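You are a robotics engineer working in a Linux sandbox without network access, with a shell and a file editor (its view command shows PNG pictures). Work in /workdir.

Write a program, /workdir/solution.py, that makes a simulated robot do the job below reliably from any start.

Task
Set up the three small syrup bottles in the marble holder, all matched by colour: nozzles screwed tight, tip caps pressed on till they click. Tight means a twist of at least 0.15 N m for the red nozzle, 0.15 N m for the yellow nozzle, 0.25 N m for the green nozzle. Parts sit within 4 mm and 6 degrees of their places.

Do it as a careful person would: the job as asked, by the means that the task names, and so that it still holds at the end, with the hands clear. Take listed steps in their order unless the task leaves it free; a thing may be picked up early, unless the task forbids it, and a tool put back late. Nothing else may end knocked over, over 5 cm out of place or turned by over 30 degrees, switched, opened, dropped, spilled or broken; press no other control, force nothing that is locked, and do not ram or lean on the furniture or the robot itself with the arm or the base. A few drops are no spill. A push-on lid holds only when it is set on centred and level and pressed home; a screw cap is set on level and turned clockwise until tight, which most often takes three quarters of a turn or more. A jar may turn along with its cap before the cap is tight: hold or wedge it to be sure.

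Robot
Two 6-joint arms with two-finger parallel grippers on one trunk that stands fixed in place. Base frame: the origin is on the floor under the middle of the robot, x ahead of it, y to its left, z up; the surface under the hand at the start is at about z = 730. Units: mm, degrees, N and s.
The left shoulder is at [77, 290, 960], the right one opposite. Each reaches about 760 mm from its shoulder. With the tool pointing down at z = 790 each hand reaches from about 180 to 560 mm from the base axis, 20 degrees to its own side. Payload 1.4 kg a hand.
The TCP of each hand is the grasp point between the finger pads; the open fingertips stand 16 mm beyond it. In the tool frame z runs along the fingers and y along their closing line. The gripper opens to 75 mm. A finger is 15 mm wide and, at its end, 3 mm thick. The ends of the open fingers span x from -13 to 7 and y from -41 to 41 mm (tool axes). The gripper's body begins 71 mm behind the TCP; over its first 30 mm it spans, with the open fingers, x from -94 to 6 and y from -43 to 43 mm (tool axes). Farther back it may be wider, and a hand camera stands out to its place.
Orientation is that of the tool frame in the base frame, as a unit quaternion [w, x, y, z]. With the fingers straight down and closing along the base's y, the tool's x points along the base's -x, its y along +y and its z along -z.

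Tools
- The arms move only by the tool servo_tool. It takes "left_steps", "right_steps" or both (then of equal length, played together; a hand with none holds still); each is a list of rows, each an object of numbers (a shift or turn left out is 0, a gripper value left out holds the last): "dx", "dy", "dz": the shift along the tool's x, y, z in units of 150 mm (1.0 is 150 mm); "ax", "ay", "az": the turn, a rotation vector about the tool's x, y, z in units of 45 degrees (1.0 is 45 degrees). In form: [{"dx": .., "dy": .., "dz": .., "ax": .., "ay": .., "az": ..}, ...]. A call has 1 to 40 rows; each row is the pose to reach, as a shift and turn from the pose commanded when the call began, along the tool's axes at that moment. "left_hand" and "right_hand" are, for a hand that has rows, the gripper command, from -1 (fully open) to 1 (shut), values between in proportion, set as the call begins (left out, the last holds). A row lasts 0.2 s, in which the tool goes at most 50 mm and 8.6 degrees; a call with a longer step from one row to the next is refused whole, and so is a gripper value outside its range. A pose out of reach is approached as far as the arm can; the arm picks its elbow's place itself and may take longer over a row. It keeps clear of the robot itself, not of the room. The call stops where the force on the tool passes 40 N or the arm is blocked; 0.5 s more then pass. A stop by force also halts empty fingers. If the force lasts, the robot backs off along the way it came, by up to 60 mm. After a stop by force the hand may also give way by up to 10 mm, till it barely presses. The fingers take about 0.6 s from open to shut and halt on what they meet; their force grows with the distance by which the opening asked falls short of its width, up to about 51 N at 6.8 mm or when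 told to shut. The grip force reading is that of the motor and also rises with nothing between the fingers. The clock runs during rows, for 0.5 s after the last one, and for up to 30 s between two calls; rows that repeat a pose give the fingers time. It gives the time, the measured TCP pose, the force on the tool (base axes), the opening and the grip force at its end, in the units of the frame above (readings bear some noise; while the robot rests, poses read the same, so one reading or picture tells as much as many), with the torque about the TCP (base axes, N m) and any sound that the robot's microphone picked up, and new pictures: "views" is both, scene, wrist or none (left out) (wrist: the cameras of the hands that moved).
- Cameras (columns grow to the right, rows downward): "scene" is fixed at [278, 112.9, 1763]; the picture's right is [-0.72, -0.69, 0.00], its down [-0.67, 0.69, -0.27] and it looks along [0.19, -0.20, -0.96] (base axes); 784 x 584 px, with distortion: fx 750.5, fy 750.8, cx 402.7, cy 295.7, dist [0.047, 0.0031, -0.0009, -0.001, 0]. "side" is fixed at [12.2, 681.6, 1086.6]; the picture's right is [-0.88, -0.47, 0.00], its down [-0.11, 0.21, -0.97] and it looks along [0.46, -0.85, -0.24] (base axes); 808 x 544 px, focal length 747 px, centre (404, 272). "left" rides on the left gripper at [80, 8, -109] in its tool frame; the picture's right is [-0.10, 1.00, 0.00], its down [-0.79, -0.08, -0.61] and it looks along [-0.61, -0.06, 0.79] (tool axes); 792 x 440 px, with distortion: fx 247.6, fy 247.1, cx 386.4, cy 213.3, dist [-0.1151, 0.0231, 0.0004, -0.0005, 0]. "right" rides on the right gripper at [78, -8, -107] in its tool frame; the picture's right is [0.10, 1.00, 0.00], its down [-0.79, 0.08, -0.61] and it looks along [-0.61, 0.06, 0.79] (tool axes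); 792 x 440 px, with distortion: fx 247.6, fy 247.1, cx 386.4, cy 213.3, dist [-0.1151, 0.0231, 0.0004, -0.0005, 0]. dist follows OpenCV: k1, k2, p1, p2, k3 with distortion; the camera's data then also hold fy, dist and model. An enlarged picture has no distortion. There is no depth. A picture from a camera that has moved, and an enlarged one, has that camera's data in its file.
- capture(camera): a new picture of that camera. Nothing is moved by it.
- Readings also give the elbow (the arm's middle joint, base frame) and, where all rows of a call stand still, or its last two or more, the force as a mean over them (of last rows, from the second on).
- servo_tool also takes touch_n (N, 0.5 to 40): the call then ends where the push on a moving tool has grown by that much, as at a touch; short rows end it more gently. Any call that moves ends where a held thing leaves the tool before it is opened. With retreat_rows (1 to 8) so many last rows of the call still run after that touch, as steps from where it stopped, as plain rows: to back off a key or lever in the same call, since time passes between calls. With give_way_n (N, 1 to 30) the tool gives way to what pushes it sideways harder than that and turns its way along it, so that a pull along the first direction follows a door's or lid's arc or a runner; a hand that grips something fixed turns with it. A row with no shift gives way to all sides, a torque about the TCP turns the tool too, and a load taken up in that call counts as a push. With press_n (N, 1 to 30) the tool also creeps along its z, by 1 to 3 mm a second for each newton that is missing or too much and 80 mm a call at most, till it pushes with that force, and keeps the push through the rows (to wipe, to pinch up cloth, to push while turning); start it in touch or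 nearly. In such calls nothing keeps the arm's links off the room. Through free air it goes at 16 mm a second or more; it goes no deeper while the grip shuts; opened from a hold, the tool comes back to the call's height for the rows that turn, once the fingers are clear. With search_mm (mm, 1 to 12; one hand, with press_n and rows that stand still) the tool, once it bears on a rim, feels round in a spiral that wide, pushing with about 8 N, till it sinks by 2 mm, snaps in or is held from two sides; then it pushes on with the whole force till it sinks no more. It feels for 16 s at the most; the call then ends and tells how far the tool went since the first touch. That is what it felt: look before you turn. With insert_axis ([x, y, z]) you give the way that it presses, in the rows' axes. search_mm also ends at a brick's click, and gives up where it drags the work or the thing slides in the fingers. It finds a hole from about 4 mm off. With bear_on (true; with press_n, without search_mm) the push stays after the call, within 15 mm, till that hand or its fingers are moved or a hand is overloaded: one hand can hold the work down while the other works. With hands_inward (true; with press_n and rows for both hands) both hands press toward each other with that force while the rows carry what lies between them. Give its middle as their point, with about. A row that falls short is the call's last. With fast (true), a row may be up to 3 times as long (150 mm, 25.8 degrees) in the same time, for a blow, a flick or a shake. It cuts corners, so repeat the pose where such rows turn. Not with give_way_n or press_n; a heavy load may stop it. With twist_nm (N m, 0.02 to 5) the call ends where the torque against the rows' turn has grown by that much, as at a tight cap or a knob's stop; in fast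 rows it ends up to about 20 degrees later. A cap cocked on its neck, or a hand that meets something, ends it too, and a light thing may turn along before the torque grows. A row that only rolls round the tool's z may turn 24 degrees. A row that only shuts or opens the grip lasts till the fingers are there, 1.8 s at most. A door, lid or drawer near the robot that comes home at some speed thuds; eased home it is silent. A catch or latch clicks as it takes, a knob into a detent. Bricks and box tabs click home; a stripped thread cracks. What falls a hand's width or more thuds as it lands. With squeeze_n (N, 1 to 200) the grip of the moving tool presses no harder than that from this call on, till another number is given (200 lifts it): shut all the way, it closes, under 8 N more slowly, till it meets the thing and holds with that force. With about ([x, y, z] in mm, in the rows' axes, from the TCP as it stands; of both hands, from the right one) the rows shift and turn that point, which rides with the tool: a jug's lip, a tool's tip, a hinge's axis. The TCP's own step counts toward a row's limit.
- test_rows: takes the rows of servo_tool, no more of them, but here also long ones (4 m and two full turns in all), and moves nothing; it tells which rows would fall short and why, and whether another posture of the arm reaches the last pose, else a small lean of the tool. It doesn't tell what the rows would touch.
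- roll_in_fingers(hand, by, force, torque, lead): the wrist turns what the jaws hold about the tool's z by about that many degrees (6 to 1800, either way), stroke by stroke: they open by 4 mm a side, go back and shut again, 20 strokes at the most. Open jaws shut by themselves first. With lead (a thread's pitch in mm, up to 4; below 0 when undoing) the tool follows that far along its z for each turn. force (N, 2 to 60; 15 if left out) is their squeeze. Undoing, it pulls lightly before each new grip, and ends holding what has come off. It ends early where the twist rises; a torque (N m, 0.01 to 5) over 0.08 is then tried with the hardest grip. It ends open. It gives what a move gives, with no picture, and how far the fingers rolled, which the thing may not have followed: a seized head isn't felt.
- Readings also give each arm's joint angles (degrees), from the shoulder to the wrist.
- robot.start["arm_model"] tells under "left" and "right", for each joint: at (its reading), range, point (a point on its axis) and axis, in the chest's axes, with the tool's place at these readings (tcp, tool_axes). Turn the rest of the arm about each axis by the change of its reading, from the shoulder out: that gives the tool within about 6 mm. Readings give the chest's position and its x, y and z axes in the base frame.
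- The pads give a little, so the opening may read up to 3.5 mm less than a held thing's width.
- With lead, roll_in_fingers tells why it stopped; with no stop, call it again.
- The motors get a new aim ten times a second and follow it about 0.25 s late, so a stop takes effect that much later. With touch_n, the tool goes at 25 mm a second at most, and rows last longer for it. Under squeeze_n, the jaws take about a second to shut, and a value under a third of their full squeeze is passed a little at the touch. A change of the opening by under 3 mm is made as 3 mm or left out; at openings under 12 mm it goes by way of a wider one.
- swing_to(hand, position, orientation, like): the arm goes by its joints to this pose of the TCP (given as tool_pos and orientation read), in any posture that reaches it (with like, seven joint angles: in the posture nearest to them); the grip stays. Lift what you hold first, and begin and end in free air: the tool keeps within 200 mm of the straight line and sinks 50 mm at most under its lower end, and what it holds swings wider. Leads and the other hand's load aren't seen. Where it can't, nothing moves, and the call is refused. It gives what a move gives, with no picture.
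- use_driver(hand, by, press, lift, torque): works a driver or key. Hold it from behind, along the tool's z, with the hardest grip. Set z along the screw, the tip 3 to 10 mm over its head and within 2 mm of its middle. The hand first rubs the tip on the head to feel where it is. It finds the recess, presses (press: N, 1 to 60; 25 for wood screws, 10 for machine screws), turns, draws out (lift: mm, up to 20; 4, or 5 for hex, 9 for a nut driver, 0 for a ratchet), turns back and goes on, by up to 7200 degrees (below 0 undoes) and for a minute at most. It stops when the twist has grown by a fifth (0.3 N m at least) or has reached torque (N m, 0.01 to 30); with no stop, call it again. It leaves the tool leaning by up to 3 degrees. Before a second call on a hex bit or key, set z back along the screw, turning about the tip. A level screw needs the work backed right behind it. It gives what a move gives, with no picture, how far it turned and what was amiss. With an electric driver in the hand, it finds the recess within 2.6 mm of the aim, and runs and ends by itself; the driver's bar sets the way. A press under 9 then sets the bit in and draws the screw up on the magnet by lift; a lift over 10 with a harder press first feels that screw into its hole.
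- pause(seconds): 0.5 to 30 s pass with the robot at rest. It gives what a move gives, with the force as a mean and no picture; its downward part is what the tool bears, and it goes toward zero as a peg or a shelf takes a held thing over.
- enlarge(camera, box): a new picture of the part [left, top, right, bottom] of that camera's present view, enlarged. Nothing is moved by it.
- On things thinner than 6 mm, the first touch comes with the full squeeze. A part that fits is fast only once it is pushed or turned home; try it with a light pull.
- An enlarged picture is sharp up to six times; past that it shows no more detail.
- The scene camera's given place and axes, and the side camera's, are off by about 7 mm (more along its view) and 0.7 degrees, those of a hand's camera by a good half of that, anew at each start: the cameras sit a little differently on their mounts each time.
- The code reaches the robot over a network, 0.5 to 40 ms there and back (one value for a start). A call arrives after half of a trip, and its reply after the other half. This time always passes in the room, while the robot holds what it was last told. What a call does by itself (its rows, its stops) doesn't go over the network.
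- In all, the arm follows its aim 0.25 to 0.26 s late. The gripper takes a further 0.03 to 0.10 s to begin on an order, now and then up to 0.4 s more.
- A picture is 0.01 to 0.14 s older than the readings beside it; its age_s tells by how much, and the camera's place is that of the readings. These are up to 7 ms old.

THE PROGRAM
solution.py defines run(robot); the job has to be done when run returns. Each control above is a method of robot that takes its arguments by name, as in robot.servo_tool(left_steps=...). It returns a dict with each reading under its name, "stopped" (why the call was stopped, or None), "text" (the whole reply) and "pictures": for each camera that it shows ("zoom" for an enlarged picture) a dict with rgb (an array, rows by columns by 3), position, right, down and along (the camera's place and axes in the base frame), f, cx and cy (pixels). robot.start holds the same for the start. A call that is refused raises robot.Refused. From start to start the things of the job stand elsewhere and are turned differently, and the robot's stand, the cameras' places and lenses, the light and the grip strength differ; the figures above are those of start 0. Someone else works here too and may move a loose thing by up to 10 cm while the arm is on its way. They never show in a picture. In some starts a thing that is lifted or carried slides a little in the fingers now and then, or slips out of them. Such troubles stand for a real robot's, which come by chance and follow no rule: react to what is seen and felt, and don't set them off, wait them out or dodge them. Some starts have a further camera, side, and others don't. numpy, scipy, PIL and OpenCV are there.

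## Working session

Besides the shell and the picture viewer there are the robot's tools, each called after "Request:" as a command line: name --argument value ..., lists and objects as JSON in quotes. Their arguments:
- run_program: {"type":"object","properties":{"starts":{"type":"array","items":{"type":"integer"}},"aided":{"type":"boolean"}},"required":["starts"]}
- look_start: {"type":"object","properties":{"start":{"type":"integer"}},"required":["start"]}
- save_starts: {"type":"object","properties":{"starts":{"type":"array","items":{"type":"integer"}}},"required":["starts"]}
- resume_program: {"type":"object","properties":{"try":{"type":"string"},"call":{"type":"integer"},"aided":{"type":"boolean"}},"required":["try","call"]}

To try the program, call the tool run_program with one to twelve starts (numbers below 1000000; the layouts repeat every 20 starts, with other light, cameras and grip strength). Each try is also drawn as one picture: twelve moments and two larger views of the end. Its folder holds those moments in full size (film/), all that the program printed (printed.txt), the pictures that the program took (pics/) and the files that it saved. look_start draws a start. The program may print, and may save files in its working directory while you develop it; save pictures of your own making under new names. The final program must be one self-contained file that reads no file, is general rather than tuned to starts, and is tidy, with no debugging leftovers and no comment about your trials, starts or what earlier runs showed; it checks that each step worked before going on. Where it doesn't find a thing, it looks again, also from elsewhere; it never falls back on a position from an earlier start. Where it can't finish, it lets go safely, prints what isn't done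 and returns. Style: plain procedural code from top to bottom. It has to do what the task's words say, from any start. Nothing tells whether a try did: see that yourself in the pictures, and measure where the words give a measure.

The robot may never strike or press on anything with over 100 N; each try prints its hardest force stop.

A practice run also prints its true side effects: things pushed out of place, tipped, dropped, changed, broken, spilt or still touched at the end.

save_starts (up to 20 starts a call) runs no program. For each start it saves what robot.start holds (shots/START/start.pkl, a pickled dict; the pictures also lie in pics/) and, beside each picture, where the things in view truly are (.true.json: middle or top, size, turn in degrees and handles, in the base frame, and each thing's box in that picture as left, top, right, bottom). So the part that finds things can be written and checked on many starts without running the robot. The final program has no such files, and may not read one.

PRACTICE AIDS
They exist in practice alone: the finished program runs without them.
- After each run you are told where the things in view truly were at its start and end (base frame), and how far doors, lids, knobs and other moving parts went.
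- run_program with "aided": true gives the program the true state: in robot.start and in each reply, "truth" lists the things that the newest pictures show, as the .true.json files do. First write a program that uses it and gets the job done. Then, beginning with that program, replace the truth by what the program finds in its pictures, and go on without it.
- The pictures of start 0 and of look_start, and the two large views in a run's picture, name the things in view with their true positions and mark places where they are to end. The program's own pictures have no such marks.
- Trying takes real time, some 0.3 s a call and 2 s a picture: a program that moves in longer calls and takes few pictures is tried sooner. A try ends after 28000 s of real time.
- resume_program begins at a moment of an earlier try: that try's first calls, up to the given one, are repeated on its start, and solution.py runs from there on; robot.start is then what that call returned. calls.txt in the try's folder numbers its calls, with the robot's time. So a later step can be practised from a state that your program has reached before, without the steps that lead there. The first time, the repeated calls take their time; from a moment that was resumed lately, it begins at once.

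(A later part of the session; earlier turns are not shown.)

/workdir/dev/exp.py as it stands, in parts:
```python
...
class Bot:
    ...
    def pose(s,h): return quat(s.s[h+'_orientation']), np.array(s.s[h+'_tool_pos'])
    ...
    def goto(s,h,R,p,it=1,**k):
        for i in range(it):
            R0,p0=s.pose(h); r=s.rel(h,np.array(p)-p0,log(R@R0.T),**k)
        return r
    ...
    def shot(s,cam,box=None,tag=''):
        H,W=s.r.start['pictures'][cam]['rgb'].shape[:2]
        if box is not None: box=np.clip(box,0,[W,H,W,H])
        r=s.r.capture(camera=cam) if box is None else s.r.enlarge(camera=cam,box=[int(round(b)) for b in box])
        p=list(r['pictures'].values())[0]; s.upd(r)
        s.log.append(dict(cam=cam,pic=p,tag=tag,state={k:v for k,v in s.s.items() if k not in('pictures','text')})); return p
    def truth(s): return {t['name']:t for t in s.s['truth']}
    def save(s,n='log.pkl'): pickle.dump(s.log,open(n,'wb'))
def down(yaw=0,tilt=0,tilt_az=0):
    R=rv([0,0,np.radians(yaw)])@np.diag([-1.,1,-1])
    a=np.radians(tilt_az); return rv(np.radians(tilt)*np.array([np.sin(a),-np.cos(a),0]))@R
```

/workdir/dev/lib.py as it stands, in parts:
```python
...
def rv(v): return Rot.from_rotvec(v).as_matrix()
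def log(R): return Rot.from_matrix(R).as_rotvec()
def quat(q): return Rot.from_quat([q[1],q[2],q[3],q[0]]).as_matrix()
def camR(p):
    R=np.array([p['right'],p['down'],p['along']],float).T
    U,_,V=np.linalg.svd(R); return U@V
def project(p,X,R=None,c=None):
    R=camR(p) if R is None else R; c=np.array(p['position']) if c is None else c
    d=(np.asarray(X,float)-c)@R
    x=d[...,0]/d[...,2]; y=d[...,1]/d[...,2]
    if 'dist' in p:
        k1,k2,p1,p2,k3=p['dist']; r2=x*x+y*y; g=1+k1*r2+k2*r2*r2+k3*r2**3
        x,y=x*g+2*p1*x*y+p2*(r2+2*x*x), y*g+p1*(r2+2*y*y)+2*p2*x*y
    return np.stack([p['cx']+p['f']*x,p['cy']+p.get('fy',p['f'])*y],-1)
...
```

View /workdir/dev/v.png

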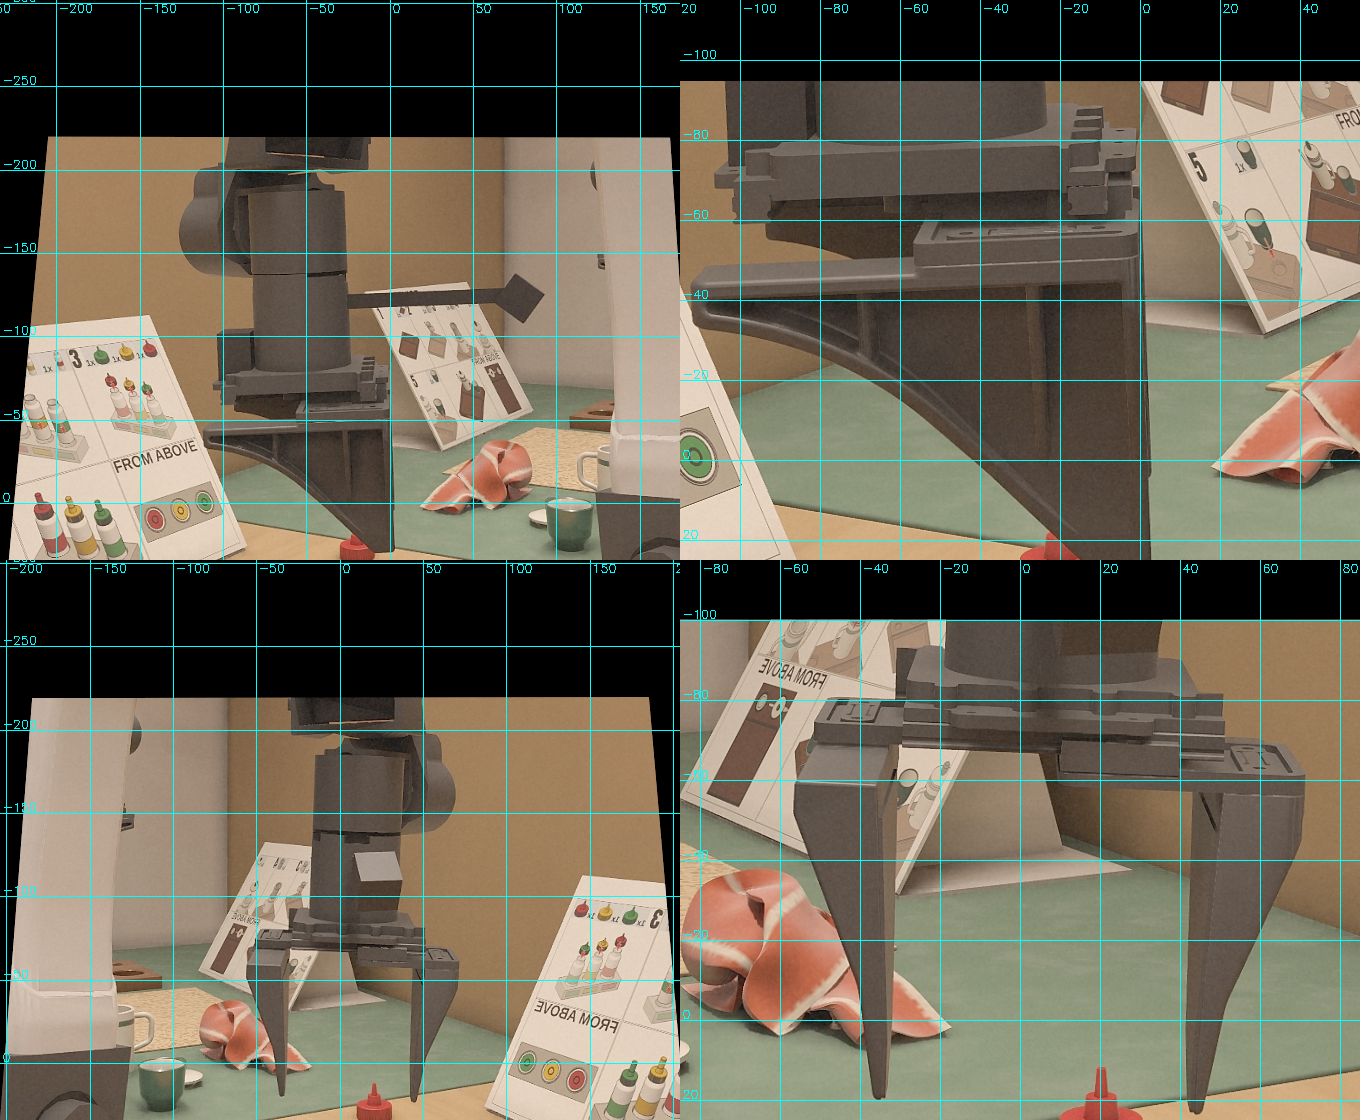

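View /workdir/dev/v2.png

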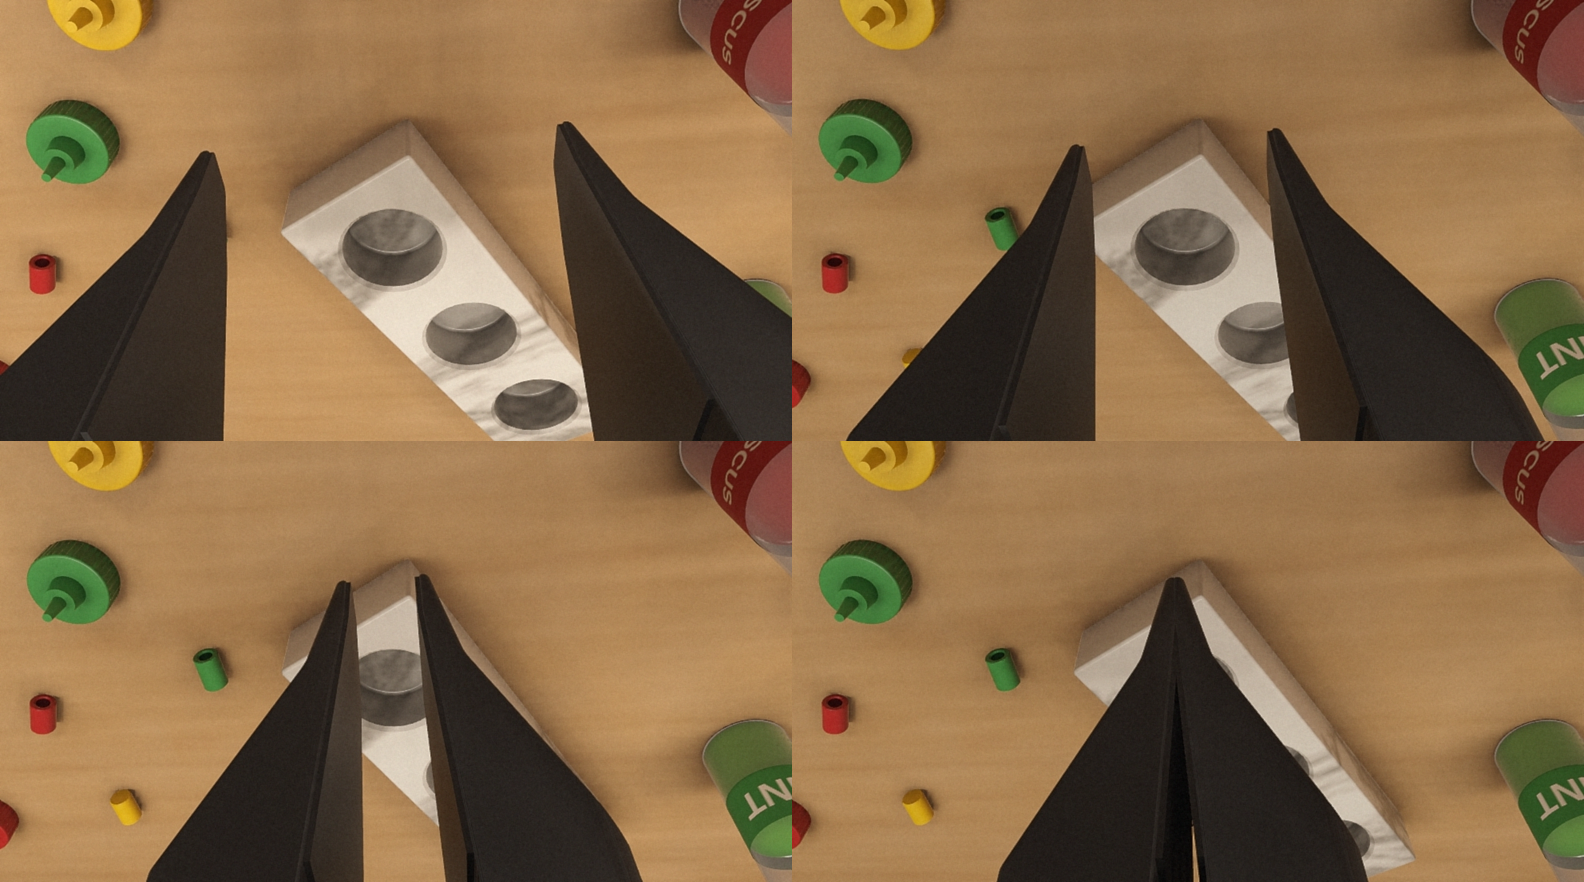

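```bash
cd /workdir; cat >> dev/lib.py <<'E'
def Rx(a): c,s=np.cos(a),np.sin(a); return np.array([[1,0,0],[0,c,-s],[0,s,c]])
def Ry(a): c,s=np.cos(a),np.sin(a); return np.array([[c,0,s],[0,1,0],[-s,0,c]])
def Rz(a): c,s=np.cos(a),np.sin(a); return np.array([[c,-s,0],[s,c,0],[0,0,1]])
SG={'left':-1,'right':1}
TCP=np.array([44.0,0,166.2])
LIM=np.array([[-148,173],[-88,118],[2,175],[-88,88],[2,178],[-118,118.]])
def fk6(h,q):
    s=SG[h]; q=np.radians(q); b=q[1]+q[2]; a=b+q[3]
    A=Rz(s*q[0]); R=A@Ry(a)@Rx(s*(q[4]-np.pi/2))@Rz(s*q[5])
    W=np.array([60,-300*s,960.1])+A@[20+264*np.sin(q[1])+245*np.sin(b)-60*np.cos(b)+74*np.sin(a),0,264*np.cos(q[1])+245*np.cos(b)+60*np.sin(b)+74*np.cos(a)]
    return R,W+R@TCP
def ik6(h,R,p):
    s=SG[h]; W=p-R@TCP-np.array([60,-300*s,960.1]); az=np.arctan2(W[1],W[0]); M=Rz(-az)@R
    a=np.arctan2(M[0,2],M[2,2])%(2*np.pi); g=-np.arcsin(np.clip(M[1,2],-1,1)); r=np.arctan2(M[1,0],M[1,1])
    u=np.hypot(W[0],W[1])-20-74*np.sin(a); v=W[2]-74*np.cos(a); L=np.hypot(245,60); d=np.hypot(u,v)
    c=(d*d-264**2-L*L)/(2*264*L)
    if abs(c)>1: return None
    e=np.arccos(c); q2=np.arctan2(u,v)-np.arctan2(L*np.sin(e),264+L*np.cos(e)); q4=e+np.arctan2(60,245)
    return np.degrees([s*az,q2,q4,a-q2-q4,np.pi/2+s*g,s*r])
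def ok6(q,m=5): return q is not None and np.all(q>LIM[:,0]+m) and np.all(q<LIM[:,1]-m) and q[2]>30
def q6(st,h): return np.array(st[h+'_joint angles'])[[0,1,3,4,5,6]]
E
cd dev; cat > t3.py <<'E'
from lib import *
for h in SG:
    E=[]
    for s in range(20):
        st=pickle.load(open(f'../shots/{s}/start.pkl','rb'))
        R,p=fk6(h,q6(st,h)); R0=quat(st[h+'_orientation']); E.append(np.r_[R.T@(st[h+'_tool_pos']-p),np.degrees(log(R.T@R0)),ik6(h,R0,np.array(st[h+'_tool_pos']))-q6(st,h)])
        P=st['pictures'][h]
        if s<3: print(R0.T@(P['position']-np.array(st[h+'_tool_pos'])), (R0.T@camR(P)).T.round(4).tolist())
    print(np.mean(E,0),np.std(E,0))
E
python3 t3.py
cd ..; cat > solution.py <<'E'
import sys; sys.path.insert(0,'/workdir/dev')
from exp import *
def run(robot):
    b=Bot(robot); rng=np.random.default_rng(1)
    T=b.truth(); pickle.dump(robot.start,open('start.pkl','wb'))
    park={'left':[260,480,1020],'right':[260,-480,1020]}
    for h in park: b.goto(h,down(0),park[h])
    b.shot('scene')
    for h in ('right','left'):
        n=0
        while n<22:
            s=SG[h]
            p=np.array([rng.uniform(250,520),-s*rng.uniform(-30,300),rng.uniform(900,960)])
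            az=np.degrees(np.arctan2(p[1]+300*s,p[0]-60))
            tilt=rng.uniform(0,65) if n%2 else rng.uniform(0,15)
            R=down(az+rng.uniform(-90,90),tilt,az+rng.uniform(-80,80))
            q=ik6(h,R,p)
            if not ok6(q,8): continue
            if min((p+R@v)[2] for v in([105,0,-110],[-94,60,-60],[-94,-60,-60]))<885: continue
            cam=p+R@[80,0,-108]; al=R@[-.61,0,.79]; hit=cam+al*(730-cam[2])/al[2]
            if al[2]>-.45 or not(330<hit[0]<650 and abs(hit[1])<250): continue
            q0=q6(b.s,h)
            if min(fk6(h,q0+(q-q0)*t)[1][2] for t in np.linspace(0,1,9))<890: continue
            R0,p0=b.pose(h); w=log(R@R0.T)
            if not all(ok6(ik6(h,rv(w*t)@R0,p0+(p-p0)*t),4) for t in np.linspace(0,1,12)): continue
            r=b.goto(h,R,p,hold=1); n+=1
            if r['stopped']: print(r['stopped'])
            b.shot(h,None,'pose')
        b.goto(h,down(0),park[h])
    b.save()
E
```

```text
[  79.57    7.73 -109.43] [[-0.0978, 0.9952, -0.0004], [-0.7863, -0.0775, -0.6129], [-0.61, -0.0596, 0.7901]]
[  79.88    8.18 -109.38] [[-0.0966, 0.9953, 0.0009], [-0.7874, -0.0759, -0.6117], [-0.6088, -0.0598, 0.7911]]
[  79.55    7.75 -109.59] [[-0.0989, 0.9951, -0.0022], [-0.7882, -0.0797, -0.6102], [-0.6074, -0.0586, 0.7922]]
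[-0.12 -0.02  0.19 -0.03 -0.02  0.04  0.02  0.    0.04 -0.06  0.02 -0.01] [0.21 0.2  0.14 0.06 0.07 0.04 0.05 0.05 0.06 0.07 0.05 0.05]
[  78.96   -6.84 -107.77] [[0.0984, 0.9951, -0.0004], [-0.7869, 0.0775, -0.6122], [-0.6092, 0.0606, 0.7907]]
[  80.94   -8.06 -109.51] [[0.0965, 0.9953, -0.0019], [-0.7878, 0.0752, -0.6113], [-0.6083, 0.0605, 0.7914]]
[  80.2    -7.44 -109.25] [[0.0949, 0.9955, -0.0036], [-0.7882, 0.0729, -0.6111], [-0.608, 0.0608, 0.7916]]
[ 0.   -0.22  0.14  0.02 -0.03  0.03 -0.03 -0.03  0.06 -0.07  0.02  0.  ] [0.21 0.17 0.24 0.05 0.07 0.06 0.04 0.06 0.07 0.06 0.06 0.06]
```

Request:
run_program --starts '[0,5,10]' --aided true

```text
start 0: the simulator could not run this start; take another

start 5: the simulator could not run this start; take another

start 10: the simulator could not run this start; take another
```

```bash
cd /workdir; ls -la --time-style=full-iso runs/*/log.pkl runs/*/start.pkl
```

```text
-rw-r--r-- 1 agent agent 10796281 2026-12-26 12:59:31.862760936 +0000 runs/005_start0/log.pkl
-rw-r--r-- 1 agent agent  4790616 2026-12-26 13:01:51.530754664 +0000 runs/006_start0/start.pkl
-rw-r--r-- 1 agent agent  4790857 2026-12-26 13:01:50.502754710 +0000 runs/006_start10/start.pkl
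-rw-r--r-- 1 agent agent  4790605 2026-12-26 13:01:51.142754681 +0000 runs/006_start5/start.pkl
```

```bash
cd /workdir; ls -la --time-style=full-iso runs/006_start0 runs/006_start0/pics | head -30; cat runs/006_start0/printed.txt runs/006_start0/calls.txt 2>/dev/null | head; ps aux --sort=-%cpu | head -5
```

```text
runs/006_start0:
total 4700
drwxr-xr-x 4 agent agent    4096 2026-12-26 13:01:51.514754665 +0000 .
drwxr-xr-x 9 agent agent    4096 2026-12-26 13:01:50.402754715 +0000 ..
drwxr-xr-x 2 agent agent    4096 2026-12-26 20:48:30.957497241 +0000 .link
drwxr-xr-x 2 agent agent    4096 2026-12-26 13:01:57.799659174 +0000 pics
-rw-r--r-- 1 agent agent       0 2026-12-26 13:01:50.950959225 +0000 printed.txt
-rw-r--r-- 1 agent agent    1428 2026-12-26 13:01:50.409741263 +0000 solution.py
-rw-r--r-- 1 agent agent 4790616 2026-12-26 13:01:51.530754664 +0000 start.pkl

runs/006_start0/pics:
total 2736
drwxr-xr-x 2 agent agent   4096 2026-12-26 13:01:57.799659174 +0000 .
drwxr-xr-x 4 agent agent   4096 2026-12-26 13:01:51.514754665 +0000 ..
-rw-r--r-- 1 agent agent    275 1970-01-01 00:00:00.000000000 +0000 000_left.json
-rw-r--r-- 1 agent agent 516752 1970-01-01 00:00:00.000000000 +0000 000_left.png
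-rw-r--r-- 1 agent agent    275 1970-01-01 00:00:00.000000000 +0000 000_right.json
-rw-r--r-- 1 agent agent 436490 1970-01-01 00:00:00.000000000 +0000 000_right.png
-rw-r--r-- 1 agent agent    272 1970-01-01 00:00:00.000000000 +0000 000_scene.json
-rw-r--r-- 1 agent agent 554301 1970-01-01 00:00:00.000000000 +0000 000_scene.png
-rw-r--r-- 1 agent agent    196 1970-01-01 00:00:00.000000000 +0000 000_side.json
-rw-r--r-- 1 agent agent 707831 1970-01-01 00:00:00.000000000 +0000 000_side.png
-rw-r--r-- 1 agent agent    272 1970-01-01 00:00:00.000000000 +0000 003_scene.json
-rw-r--r-- 1 agent agent 547118 1970-01-01 00:00:00.000000000 +0000 003_scene.png
USER       PID %CPU %MEM    VSZ   RSS TTY      STAT START   TIME COMMAND
root         1  0.2  0.3  65112 12764 ?        S<Ll 12:38   1:18 /process_api --firecracker-init --addr 0.0.0.0:2024 --max-ws-buffer-size 32768 --block-local-connections --log-vsock-port 5002 --control-vsock-port 5001 --listen-vsock-port 2024 --tcp-readiness-only --auth-required
root      1374  0.1  0.0      0     0 ?        I    20:48   0:00 [kdamond.0]
root      1155  0.0  0.0      0     0 ?        I    12:57   0:01 [kworker/0:0-cgroup_pidlist_destroy]
```

```bash
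cd /workdir
cat >> dev/exp.py <<'E'
import signal
def guard(sec):
    def boom(*a): raise TimeoutError('wall-clock guard')
    signal.signal(signal.SIGALRM,boom); signal.alarm(sec)
def pose_list(h,R0,p0,n=20,seed=1):
    rng=np.random.default_rng(seed); out=[]; s=SG[h]
    for _ in range(20000):
        p=np.array([rng.uniform(250,520),-s*rng.uniform(-30,300),rng.uniform(900,960)])
        az=np.degrees(np.arctan2(p[1]+300*s,p[0]-60))
        tilt=rng.uniform(10,65) if len(out)%2 else rng.uniform(0,15)
        R=down(az+rng.uniform(-90,90),tilt,az+rng.uniform(-80,80))
        if not ok6(ik6(h,R,p),8): continue
        cam=p+R@[80,0,-108]; al=R@[-.61,0,.79]; hit=cam+al*(730-cam[2])/al[2]
        if al[2]>-.4 or not(330<hit[0]<680 and abs(hit[1])<250): continue
        w=log(R@R0.T); path=[(rv(w*t)@R0,p0+(p-p0)*t) for t in np.linspace(0,1,12)]
        if not all(ok6(ik6(h,*x),3) for x in path): continue
        if min((b+a@v)[2] for a,b in path for v in([105,0,-110],[-94,60,-60],[-94,-60,-60]))<885: continue
        out.append((R,p)); R0,p0=R,p
        if len(out)==n: break
    return out
PARK={'left':np.array([280,470,960.]),'right':np.array([280,-470,960.])}
E
cat > solution.py <<'E'
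import sys; sys.path.insert(0,'/workdir/dev')
from exp import *
def run(robot):
    guard(500)
    b=Bot(robot)
    pickle.dump(robot.start,open('start.pkl','wb'))
    for h in PARK: b.goto(h,down(0),PARK[h])
    b.shot('scene')
    for h in ('right','left'):
        for R,p in pose_list(h,down(0),PARK[h]):
            r=b.goto(h,R,p,hold=1)
            if r['stopped']: print(r['stopped'])
            b.shot(h,None,'pose')
        b.goto(h,down(0),PARK[h])
    b.save()
E
cd dev; time python3 -c "
from exp import *
for h in PARK:
    L=pose_list(h,down(0),PARK[h]); print(len(L), np.std([ik6(h,*x) for x in L],0))
"; rm -rf ../runs/006*
```

```text
20 [19.2  19.28 27.46 17.94 24.53 41.07]
20 [20.14 17.53 25.14 14.52 23.73 36.34]
real	0m0.505s
user	0m0.548s
sys	0m0.057s
```

Request:
run_program --starts '[0,5,10]' --aided true

```text
start 0: the program ran to its end; ended at 127 s after 85 calls; force stops 0; side effects: none; picture: runs/007_start0/film.png
truly, at the start (base frame, mm): syrup holder middle [516.0, 60.0, 748.0], turned 32.0 degrees; small hibiscus syrup bottle middle [348.0, 172.0, 790.0], turned -35.0 degrees; small tea syrup bottle middle [416.0, 265.0, 790.0], turned -103.0 degrees; small mint syrup bottle middle [537.0, 222.0, 790.0], turned -72.0 degrees; red nozzle middle [576.0, -260.0, 749.0], turned -46.0 degrees; red tip cap middle [484.0, -183.0, 737.0], turned -21.0 degrees; yellow nozzle middle [331.0, -96.0, 749.0], turned -42.0 degrees; yellow tip cap middle [565.0, -159.0, 737.0], turned -176.0 degrees; green nozzle middle [398.0, -132.0, 749.0], turned 95.0 degrees; green tip cap middle [457.0, -78.0, 737.0], turned 5.0 degrees; infuser basket middle [324.0, -485.0, 757.0], turned -90.0 degrees; little teapot middle [367.0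, -580.0, 771.0], turned 0.0 degrees; little cup middle [377.0, -405.0, 755.0], turned -90.0 degrees; little teapot lid middle [427.0, -485.0, 746.0], turned -90.0 degrees; timer pillar middle [384.0, 385.0, 787.0], turned -90.0 degrees; thumb nut middle [312.0, 395.0, 738.0], turned -90.0 degrees
truly, at the end (base frame, mm): syrup holder middle [516.0, 60.0, 748.0], turned 32.0 degrees; small hibiscus syrup bottle middle [348.0, 172.0, 790.0], turned -35.0 degrees; small tea syrup bottle middle [416.0, 265.0, 790.0], turned -103.0 degrees; small mint syrup bottle middle [537.0, 222.0, 790.0], turned -72.0 degrees; red nozzle middle [576.0, -260.0, 749.0], turned -46.0 degrees; red tip cap middle [484.0, -183.0, 737.0], turned -21.0 degrees; yellow nozzle middle [331.0, -96.0, 749.0], turned -42.0 degrees; yellow tip cap middle [565.0, -159.0, 737.0], turned -176.0 degrees; green nozzle middle [398.0, -132.0, 749.0], turned 95.0 degrees; green tip cap middle [457.0, -78.0, 737.0], turned 5.0 degrees; timer pillar middle [384.0, 385.0, 787.0], turned -90.0 degrees; infuser basket middle [324.0, -485.0, 757.0], turned -90.0 degrees; little teapot middle [367.0, -580.0, 771.0], turned 0.0 degrees; little cup middle [377.0, -405.0, 755.0], turned -90.0 degrees; peg board middle [384.0, 420.0, 747.0], turned -90.0 degrees; little teapot lid middle [427.0, -485.0, 746.0], turned -90.0 degrees

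start 5: the program ran to its end; ended at 126 s after 85 calls; force stops 0; side effects: none; picture: runs/007_start5/film.png
truly, at the start (base frame, mm): syrup holder middle [639.0, -3.0, 748.0], turned -105.0 degrees; small hibiscus syrup bottle middle [444.0, 160.0, 790.0], turned 31.0 degrees; small tea syrup bottle middle [434.0, 260.0, 790.0], turned 36.0 degrees; small mint syrup bottle middle [574.0, 170.0, 790.0], turned -24.0 degrees; red nozzle middle [501.0, -313.0, 749.0], turned -119.0 degrees; red tip cap middle [431.0, -147.0, 737.0], turned 128.0 degrees; yellow nozzle middle [472.0, -88.0, 749.0], turned 111.0 degrees; yellow tip cap middle [621.0, -212.0, 737.0], turned -58.0 degrees; green nozzle middle [486.0, -229.0, 749.0], turned 71.0 degrees; green tip cap middle [685.0, -188.0, 737.0], turned -119.0 degrees; little cup middle [427.0, -455.0, 755.0], turned -90.0 degrees; timer pillar middle [434.0, 335.0, 787.0], turned -90.0 degrees; thumb nut middle [362.0, 345.0, 738.0], turned -90.0 degrees; infuser basket middle [374.0, -535.0, 757.0], turned -90.0 degrees; timer pillar middle [434.0, 405.0, 787.0], turned -90.0 degrees; peg board middle [434.0, 370.0, 747.0], turned -90.0 degrees
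truly, at the end (base frame, mm): syrup holder middle [639.0, -3.0, 748.0], turned -105.0 degrees; small hibiscus syrup bottle middle [444.0, 160.0, 790.0], turned 31.0 degrees; small tea syrup bottle middle [434.0, 260.0, 790.0], turned 36.0 degrees; small mint syrup bottle middle [574.0, 170.0, 790.0], turned -24.0 degrees; red nozzle middle [501.0, -313.0, 749.0], turned -119.0 degrees; red tip cap middle [431.0, -147.0, 737.0], turned 128.0 degrees; yellow nozzle middle [472.0, -88.0, 749.0], turned 111.0 degrees; yellow tip cap middle [621.0, -212.0, 737.0], turned -58.0 degrees; green nozzle middle [486.0, -229.0, 749.0], turned 71.0 degrees; green tip cap middle [685.0, -188.0, 737.0], turned -119.0 degrees; infuser basket middle [374.0, -535.0, 757.0], turned -90.0 degrees; thumb nut middle [362.0, 420.0, 738.0], turned -90.0 degrees; timer pillar middle [434.0, 405.0, 787.0], turned -90.0 degrees; little cup middle [427.0, -455.0, 755.0], turned -90.0 degrees; thumb nut middle [362.0, 345.0, 738.0], turned -90.0 degrees; timer pillar middle [434.0, 335.0, 787.0], turned -90.0 degrees

start 10: the program ran to its end; ended at 124 s after 85 calls; force stops 0; side effects: none; picture: runs/007_start10/film.png
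truly, at the start (base frame, mm): syrup holder middle [472.0, 47.0, 748.0], turned -9.0 degrees; small hibiscus syrup bottle middle [267.0, 165.0, 790.0], turned 133.0 degrees; small tea syrup bottle middle [352.0, 228.0, 790.0], turned -166.0 degrees; small mint syrup bottle middle [420.0, 161.0, 790.0], turned -88.0 degrees; red nozzle middle [300.0, -210.0, 749.0], turned 96.0 degrees; red tip cap middle [358.0, -212.0, 737.0], turned 104.0 degrees; yellow nozzle middle [399.0, -143.0, 749.0], turned -35.0 degrees; yellow tip cap middle [515.0, -161.0, 737.0], turned -14.0 degrees; green nozzle middle [385.0, -54.0, 749.0], turned 154.0 degrees; green tip cap middle [463.0, -83.0, 737.0], turned 120.0 degrees; little teapot middle [317.0, -530.0, 771.0], turned 0.0 degrees; infuser basket middle [274.0, -435.0, 757.0], turned -90.0 degrees; little cup middle [327.0, -355.0, 755.0], turned -90.0 degrees; little teapot lid middle [377.0, -435.0, 746.0], turned -90.0 degrees; napkin middle [502.0, -504.0, 752.0], its own corners [[553.0, -413.0, 735.0], [500.0, -471.0, 731.0], [459.0, -582.0, 731.0], [535.0, -495.0, 760.0]], 17% lying open; timer pillar middle [334.0, 435.0, 787.0], turned -90.0 degrees
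truly, at the end (base frame, mm): syrup holder middle [472.0, 47.0, 748.0], turned -9.0 degrees; small hibiscus syrup bottle middle [267.0, 165.0, 790.0], turned 133.0 degrees; small tea syrup bottle middle [352.0, 228.0, 790.0], turned -166.0 degrees; small mint syrup bottle middle [420.0, 161.0, 790.0], turned -88.0 degrees; red nozzle middle [300.0, -210.0, 749.0], turned 96.0 degrees; red tip cap middle [358.0, -212.0, 737.0], turned 104.0 degrees; yellow nozzle middle [399.0, -143.0, 749.0], turned -35.0 degrees; yellow tip cap middle [515.0, -161.0, 737.0], turned -14.0 degrees; green nozzle middle [385.0, -54.0, 749.0], turned 154.0 degrees; green tip cap middle [463.0, -83.0, 737.0], turned 120.0 degrees; timer pillar middle [334.0, 435.0, 787.0], turned -90.0 degrees; timer pillar middle [334.0, 505.0, 787.0], turned -90.0 degrees; little teapot middle [317.0, -530.0, 771.0], turned 0.0 degrees; infuser basket middle [274.0, -435.0, 757.0], turned -90.0 degrees; thumb nut middle [262.0, 445.0, 738.0], turned -90.0 degrees; thumb nut middle [262.0, 520.0, 738.0], turned -90.0 degrees
```

```bash
cd /workdir; ls -la --time-style=full-iso runs/*/log.pkl runs/*/start.pkl
```

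```text
-rw-r--r-- 1 agent agent 10796281 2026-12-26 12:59:31.862760936 +0000 runs/005_start0/log.pkl
-rw-r--r-- 1 agent agent 43341619 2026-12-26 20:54:18.481481634 +0000 runs/007_start0/log.pkl
-rw-r--r-- 1 agent agent  4790616 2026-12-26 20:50:21.453492279 +0000 runs/007_start0/start.pkl
-rw-r--r-- 1 agent agent 43343493 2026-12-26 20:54:06.617482167 +0000 runs/007_start10/log.pkl
-rw-r--r-- 1 agent agent  4790857 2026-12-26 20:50:18.668298350 +0000 runs/007_start10/start.pkl
-rw-r--r-- 1 agent agent 43340513 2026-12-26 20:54:03.665482299 +0000 runs/007_start5/log.pkl
-rw-r--r-- 1 agent agent  4790605 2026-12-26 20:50:20.449492324 +0000 runs/007_start5/start.pkl
```

```bash
cd /workdir/dev; python3 - <<'E'
from lib import *
ims=[]
for s in range(20):
    st=pickle.load(open(f'../shots/{s}/start.pkl','rb'))
    for h in ('left','right'):
        im=st['pictures'][h]['rgb'][40:320,116:676,::-1]; im=cv2.resize(im,(280,140),interpolation=cv2.INTER_AREA).copy()
        cv2.putText(im,f'{s}{h[0]}',(2,12),0,.45,(255,255,0)); ims.append(im)
cv2.imwrite('v.png',np.vstack([np.hstack(ims[i:i+4]) for i in range(0,40,4)]))
E
```

```text
(no output)
```

View /workdir/dev/v.png

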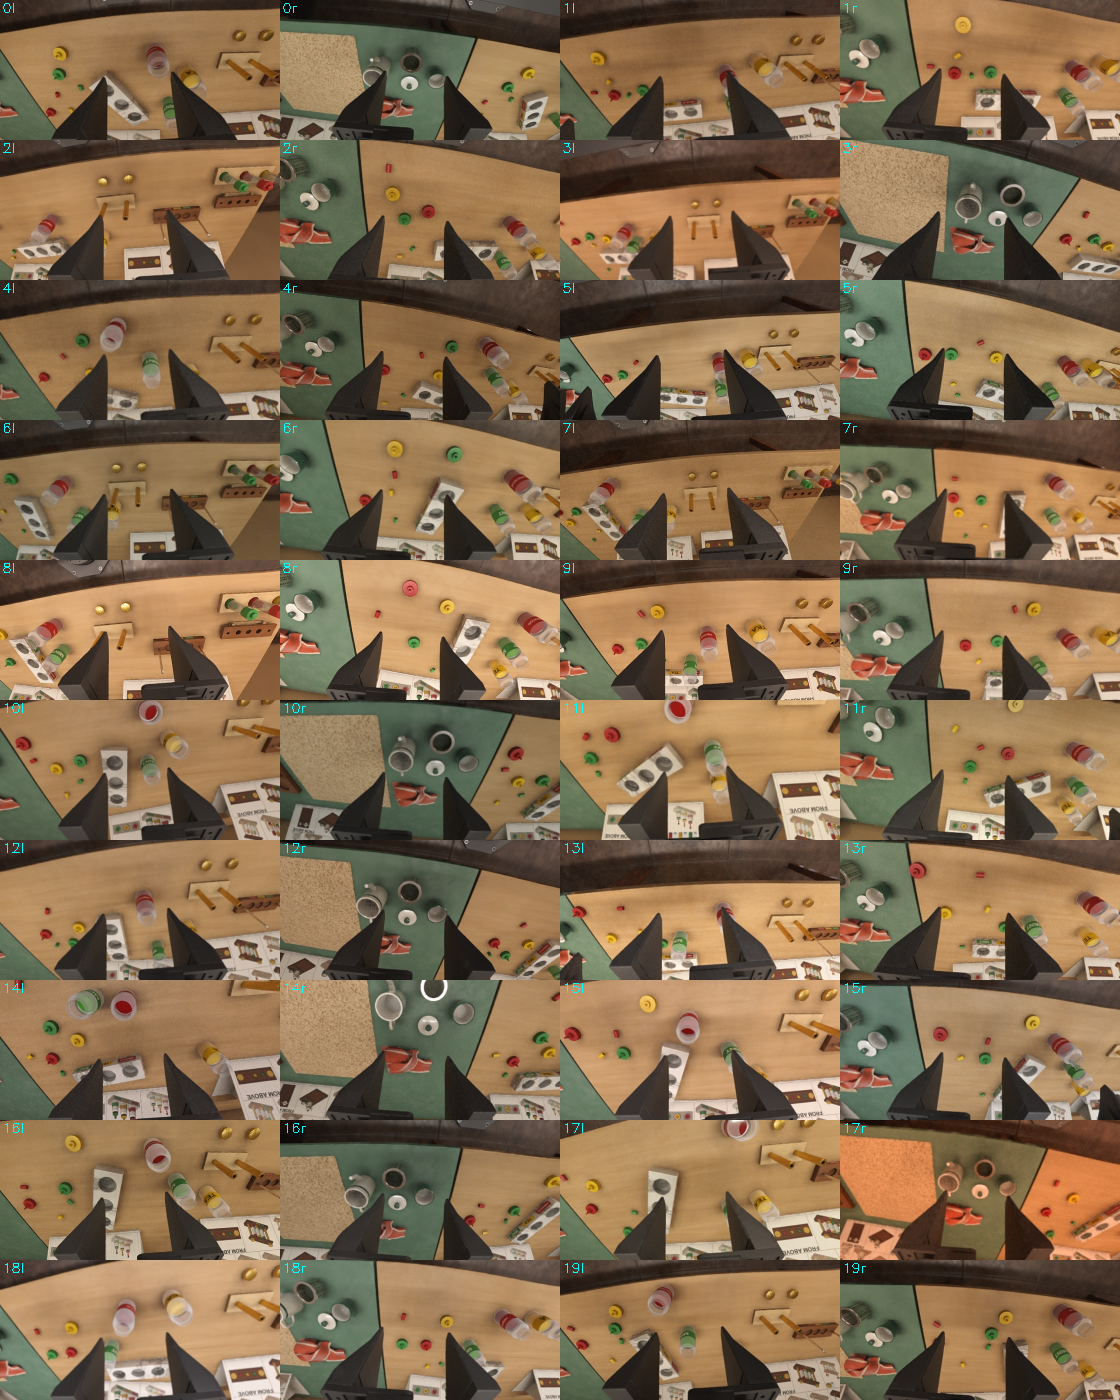

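```bash
cd /workdir/dev; python3 - <<'E'
from lib import *
z=pickle.load(open('../runs/002_start0/zooms.pkl','rb'))
def rect(p,c,k,W,H,z0,step):
    d=np.array(c)-p['position']; d[2]=0; d/=np.linalg.norm(d); e=np.array([d[1],-d[0],0])
    u,v=np.meshgrid(np.arange(W),np.arange(H)); X=np.array([c[0],c[1],730])+((u-W/2)*k)[...,None]*e+((H-v)*k+z0)[...,None]*np.array([0,0,1])
    m=project(p,X).astype(np.float32); im=cv2.remap(p['rgb'][:,:,::-1],m[...,0],m[...,1],cv2.INTER_CUBIC); im=(255*(im/255.)**0.7).astype(np.uint8)
    for g in range(-200,200,step):
        x=int(g/k+W/2); y=int(H-(g-z0)/k)
        cv2.line(im,(x,0),(x,8),(255,0,0),1); cv2.putText(im,str(g),(x+2,12),0,.35,(255,0,0))
        cv2.line(im,(0,y),(W,y),(255,200,100),1); cv2.putText(im,str(g),(2,y-2),0,.4,(255,0,0))
    return im
a=rect(z['sidesmall mint syrup bottle'],[537,222,790],0.22,400,680,-12,10)
b=rect(z['sidegreen nozzle'],[398,-132,749],0.1,600,680,-15,5)
cv2.imwrite('v.png',np.hstack([a,b]))
E
```

```text
(no output)
```

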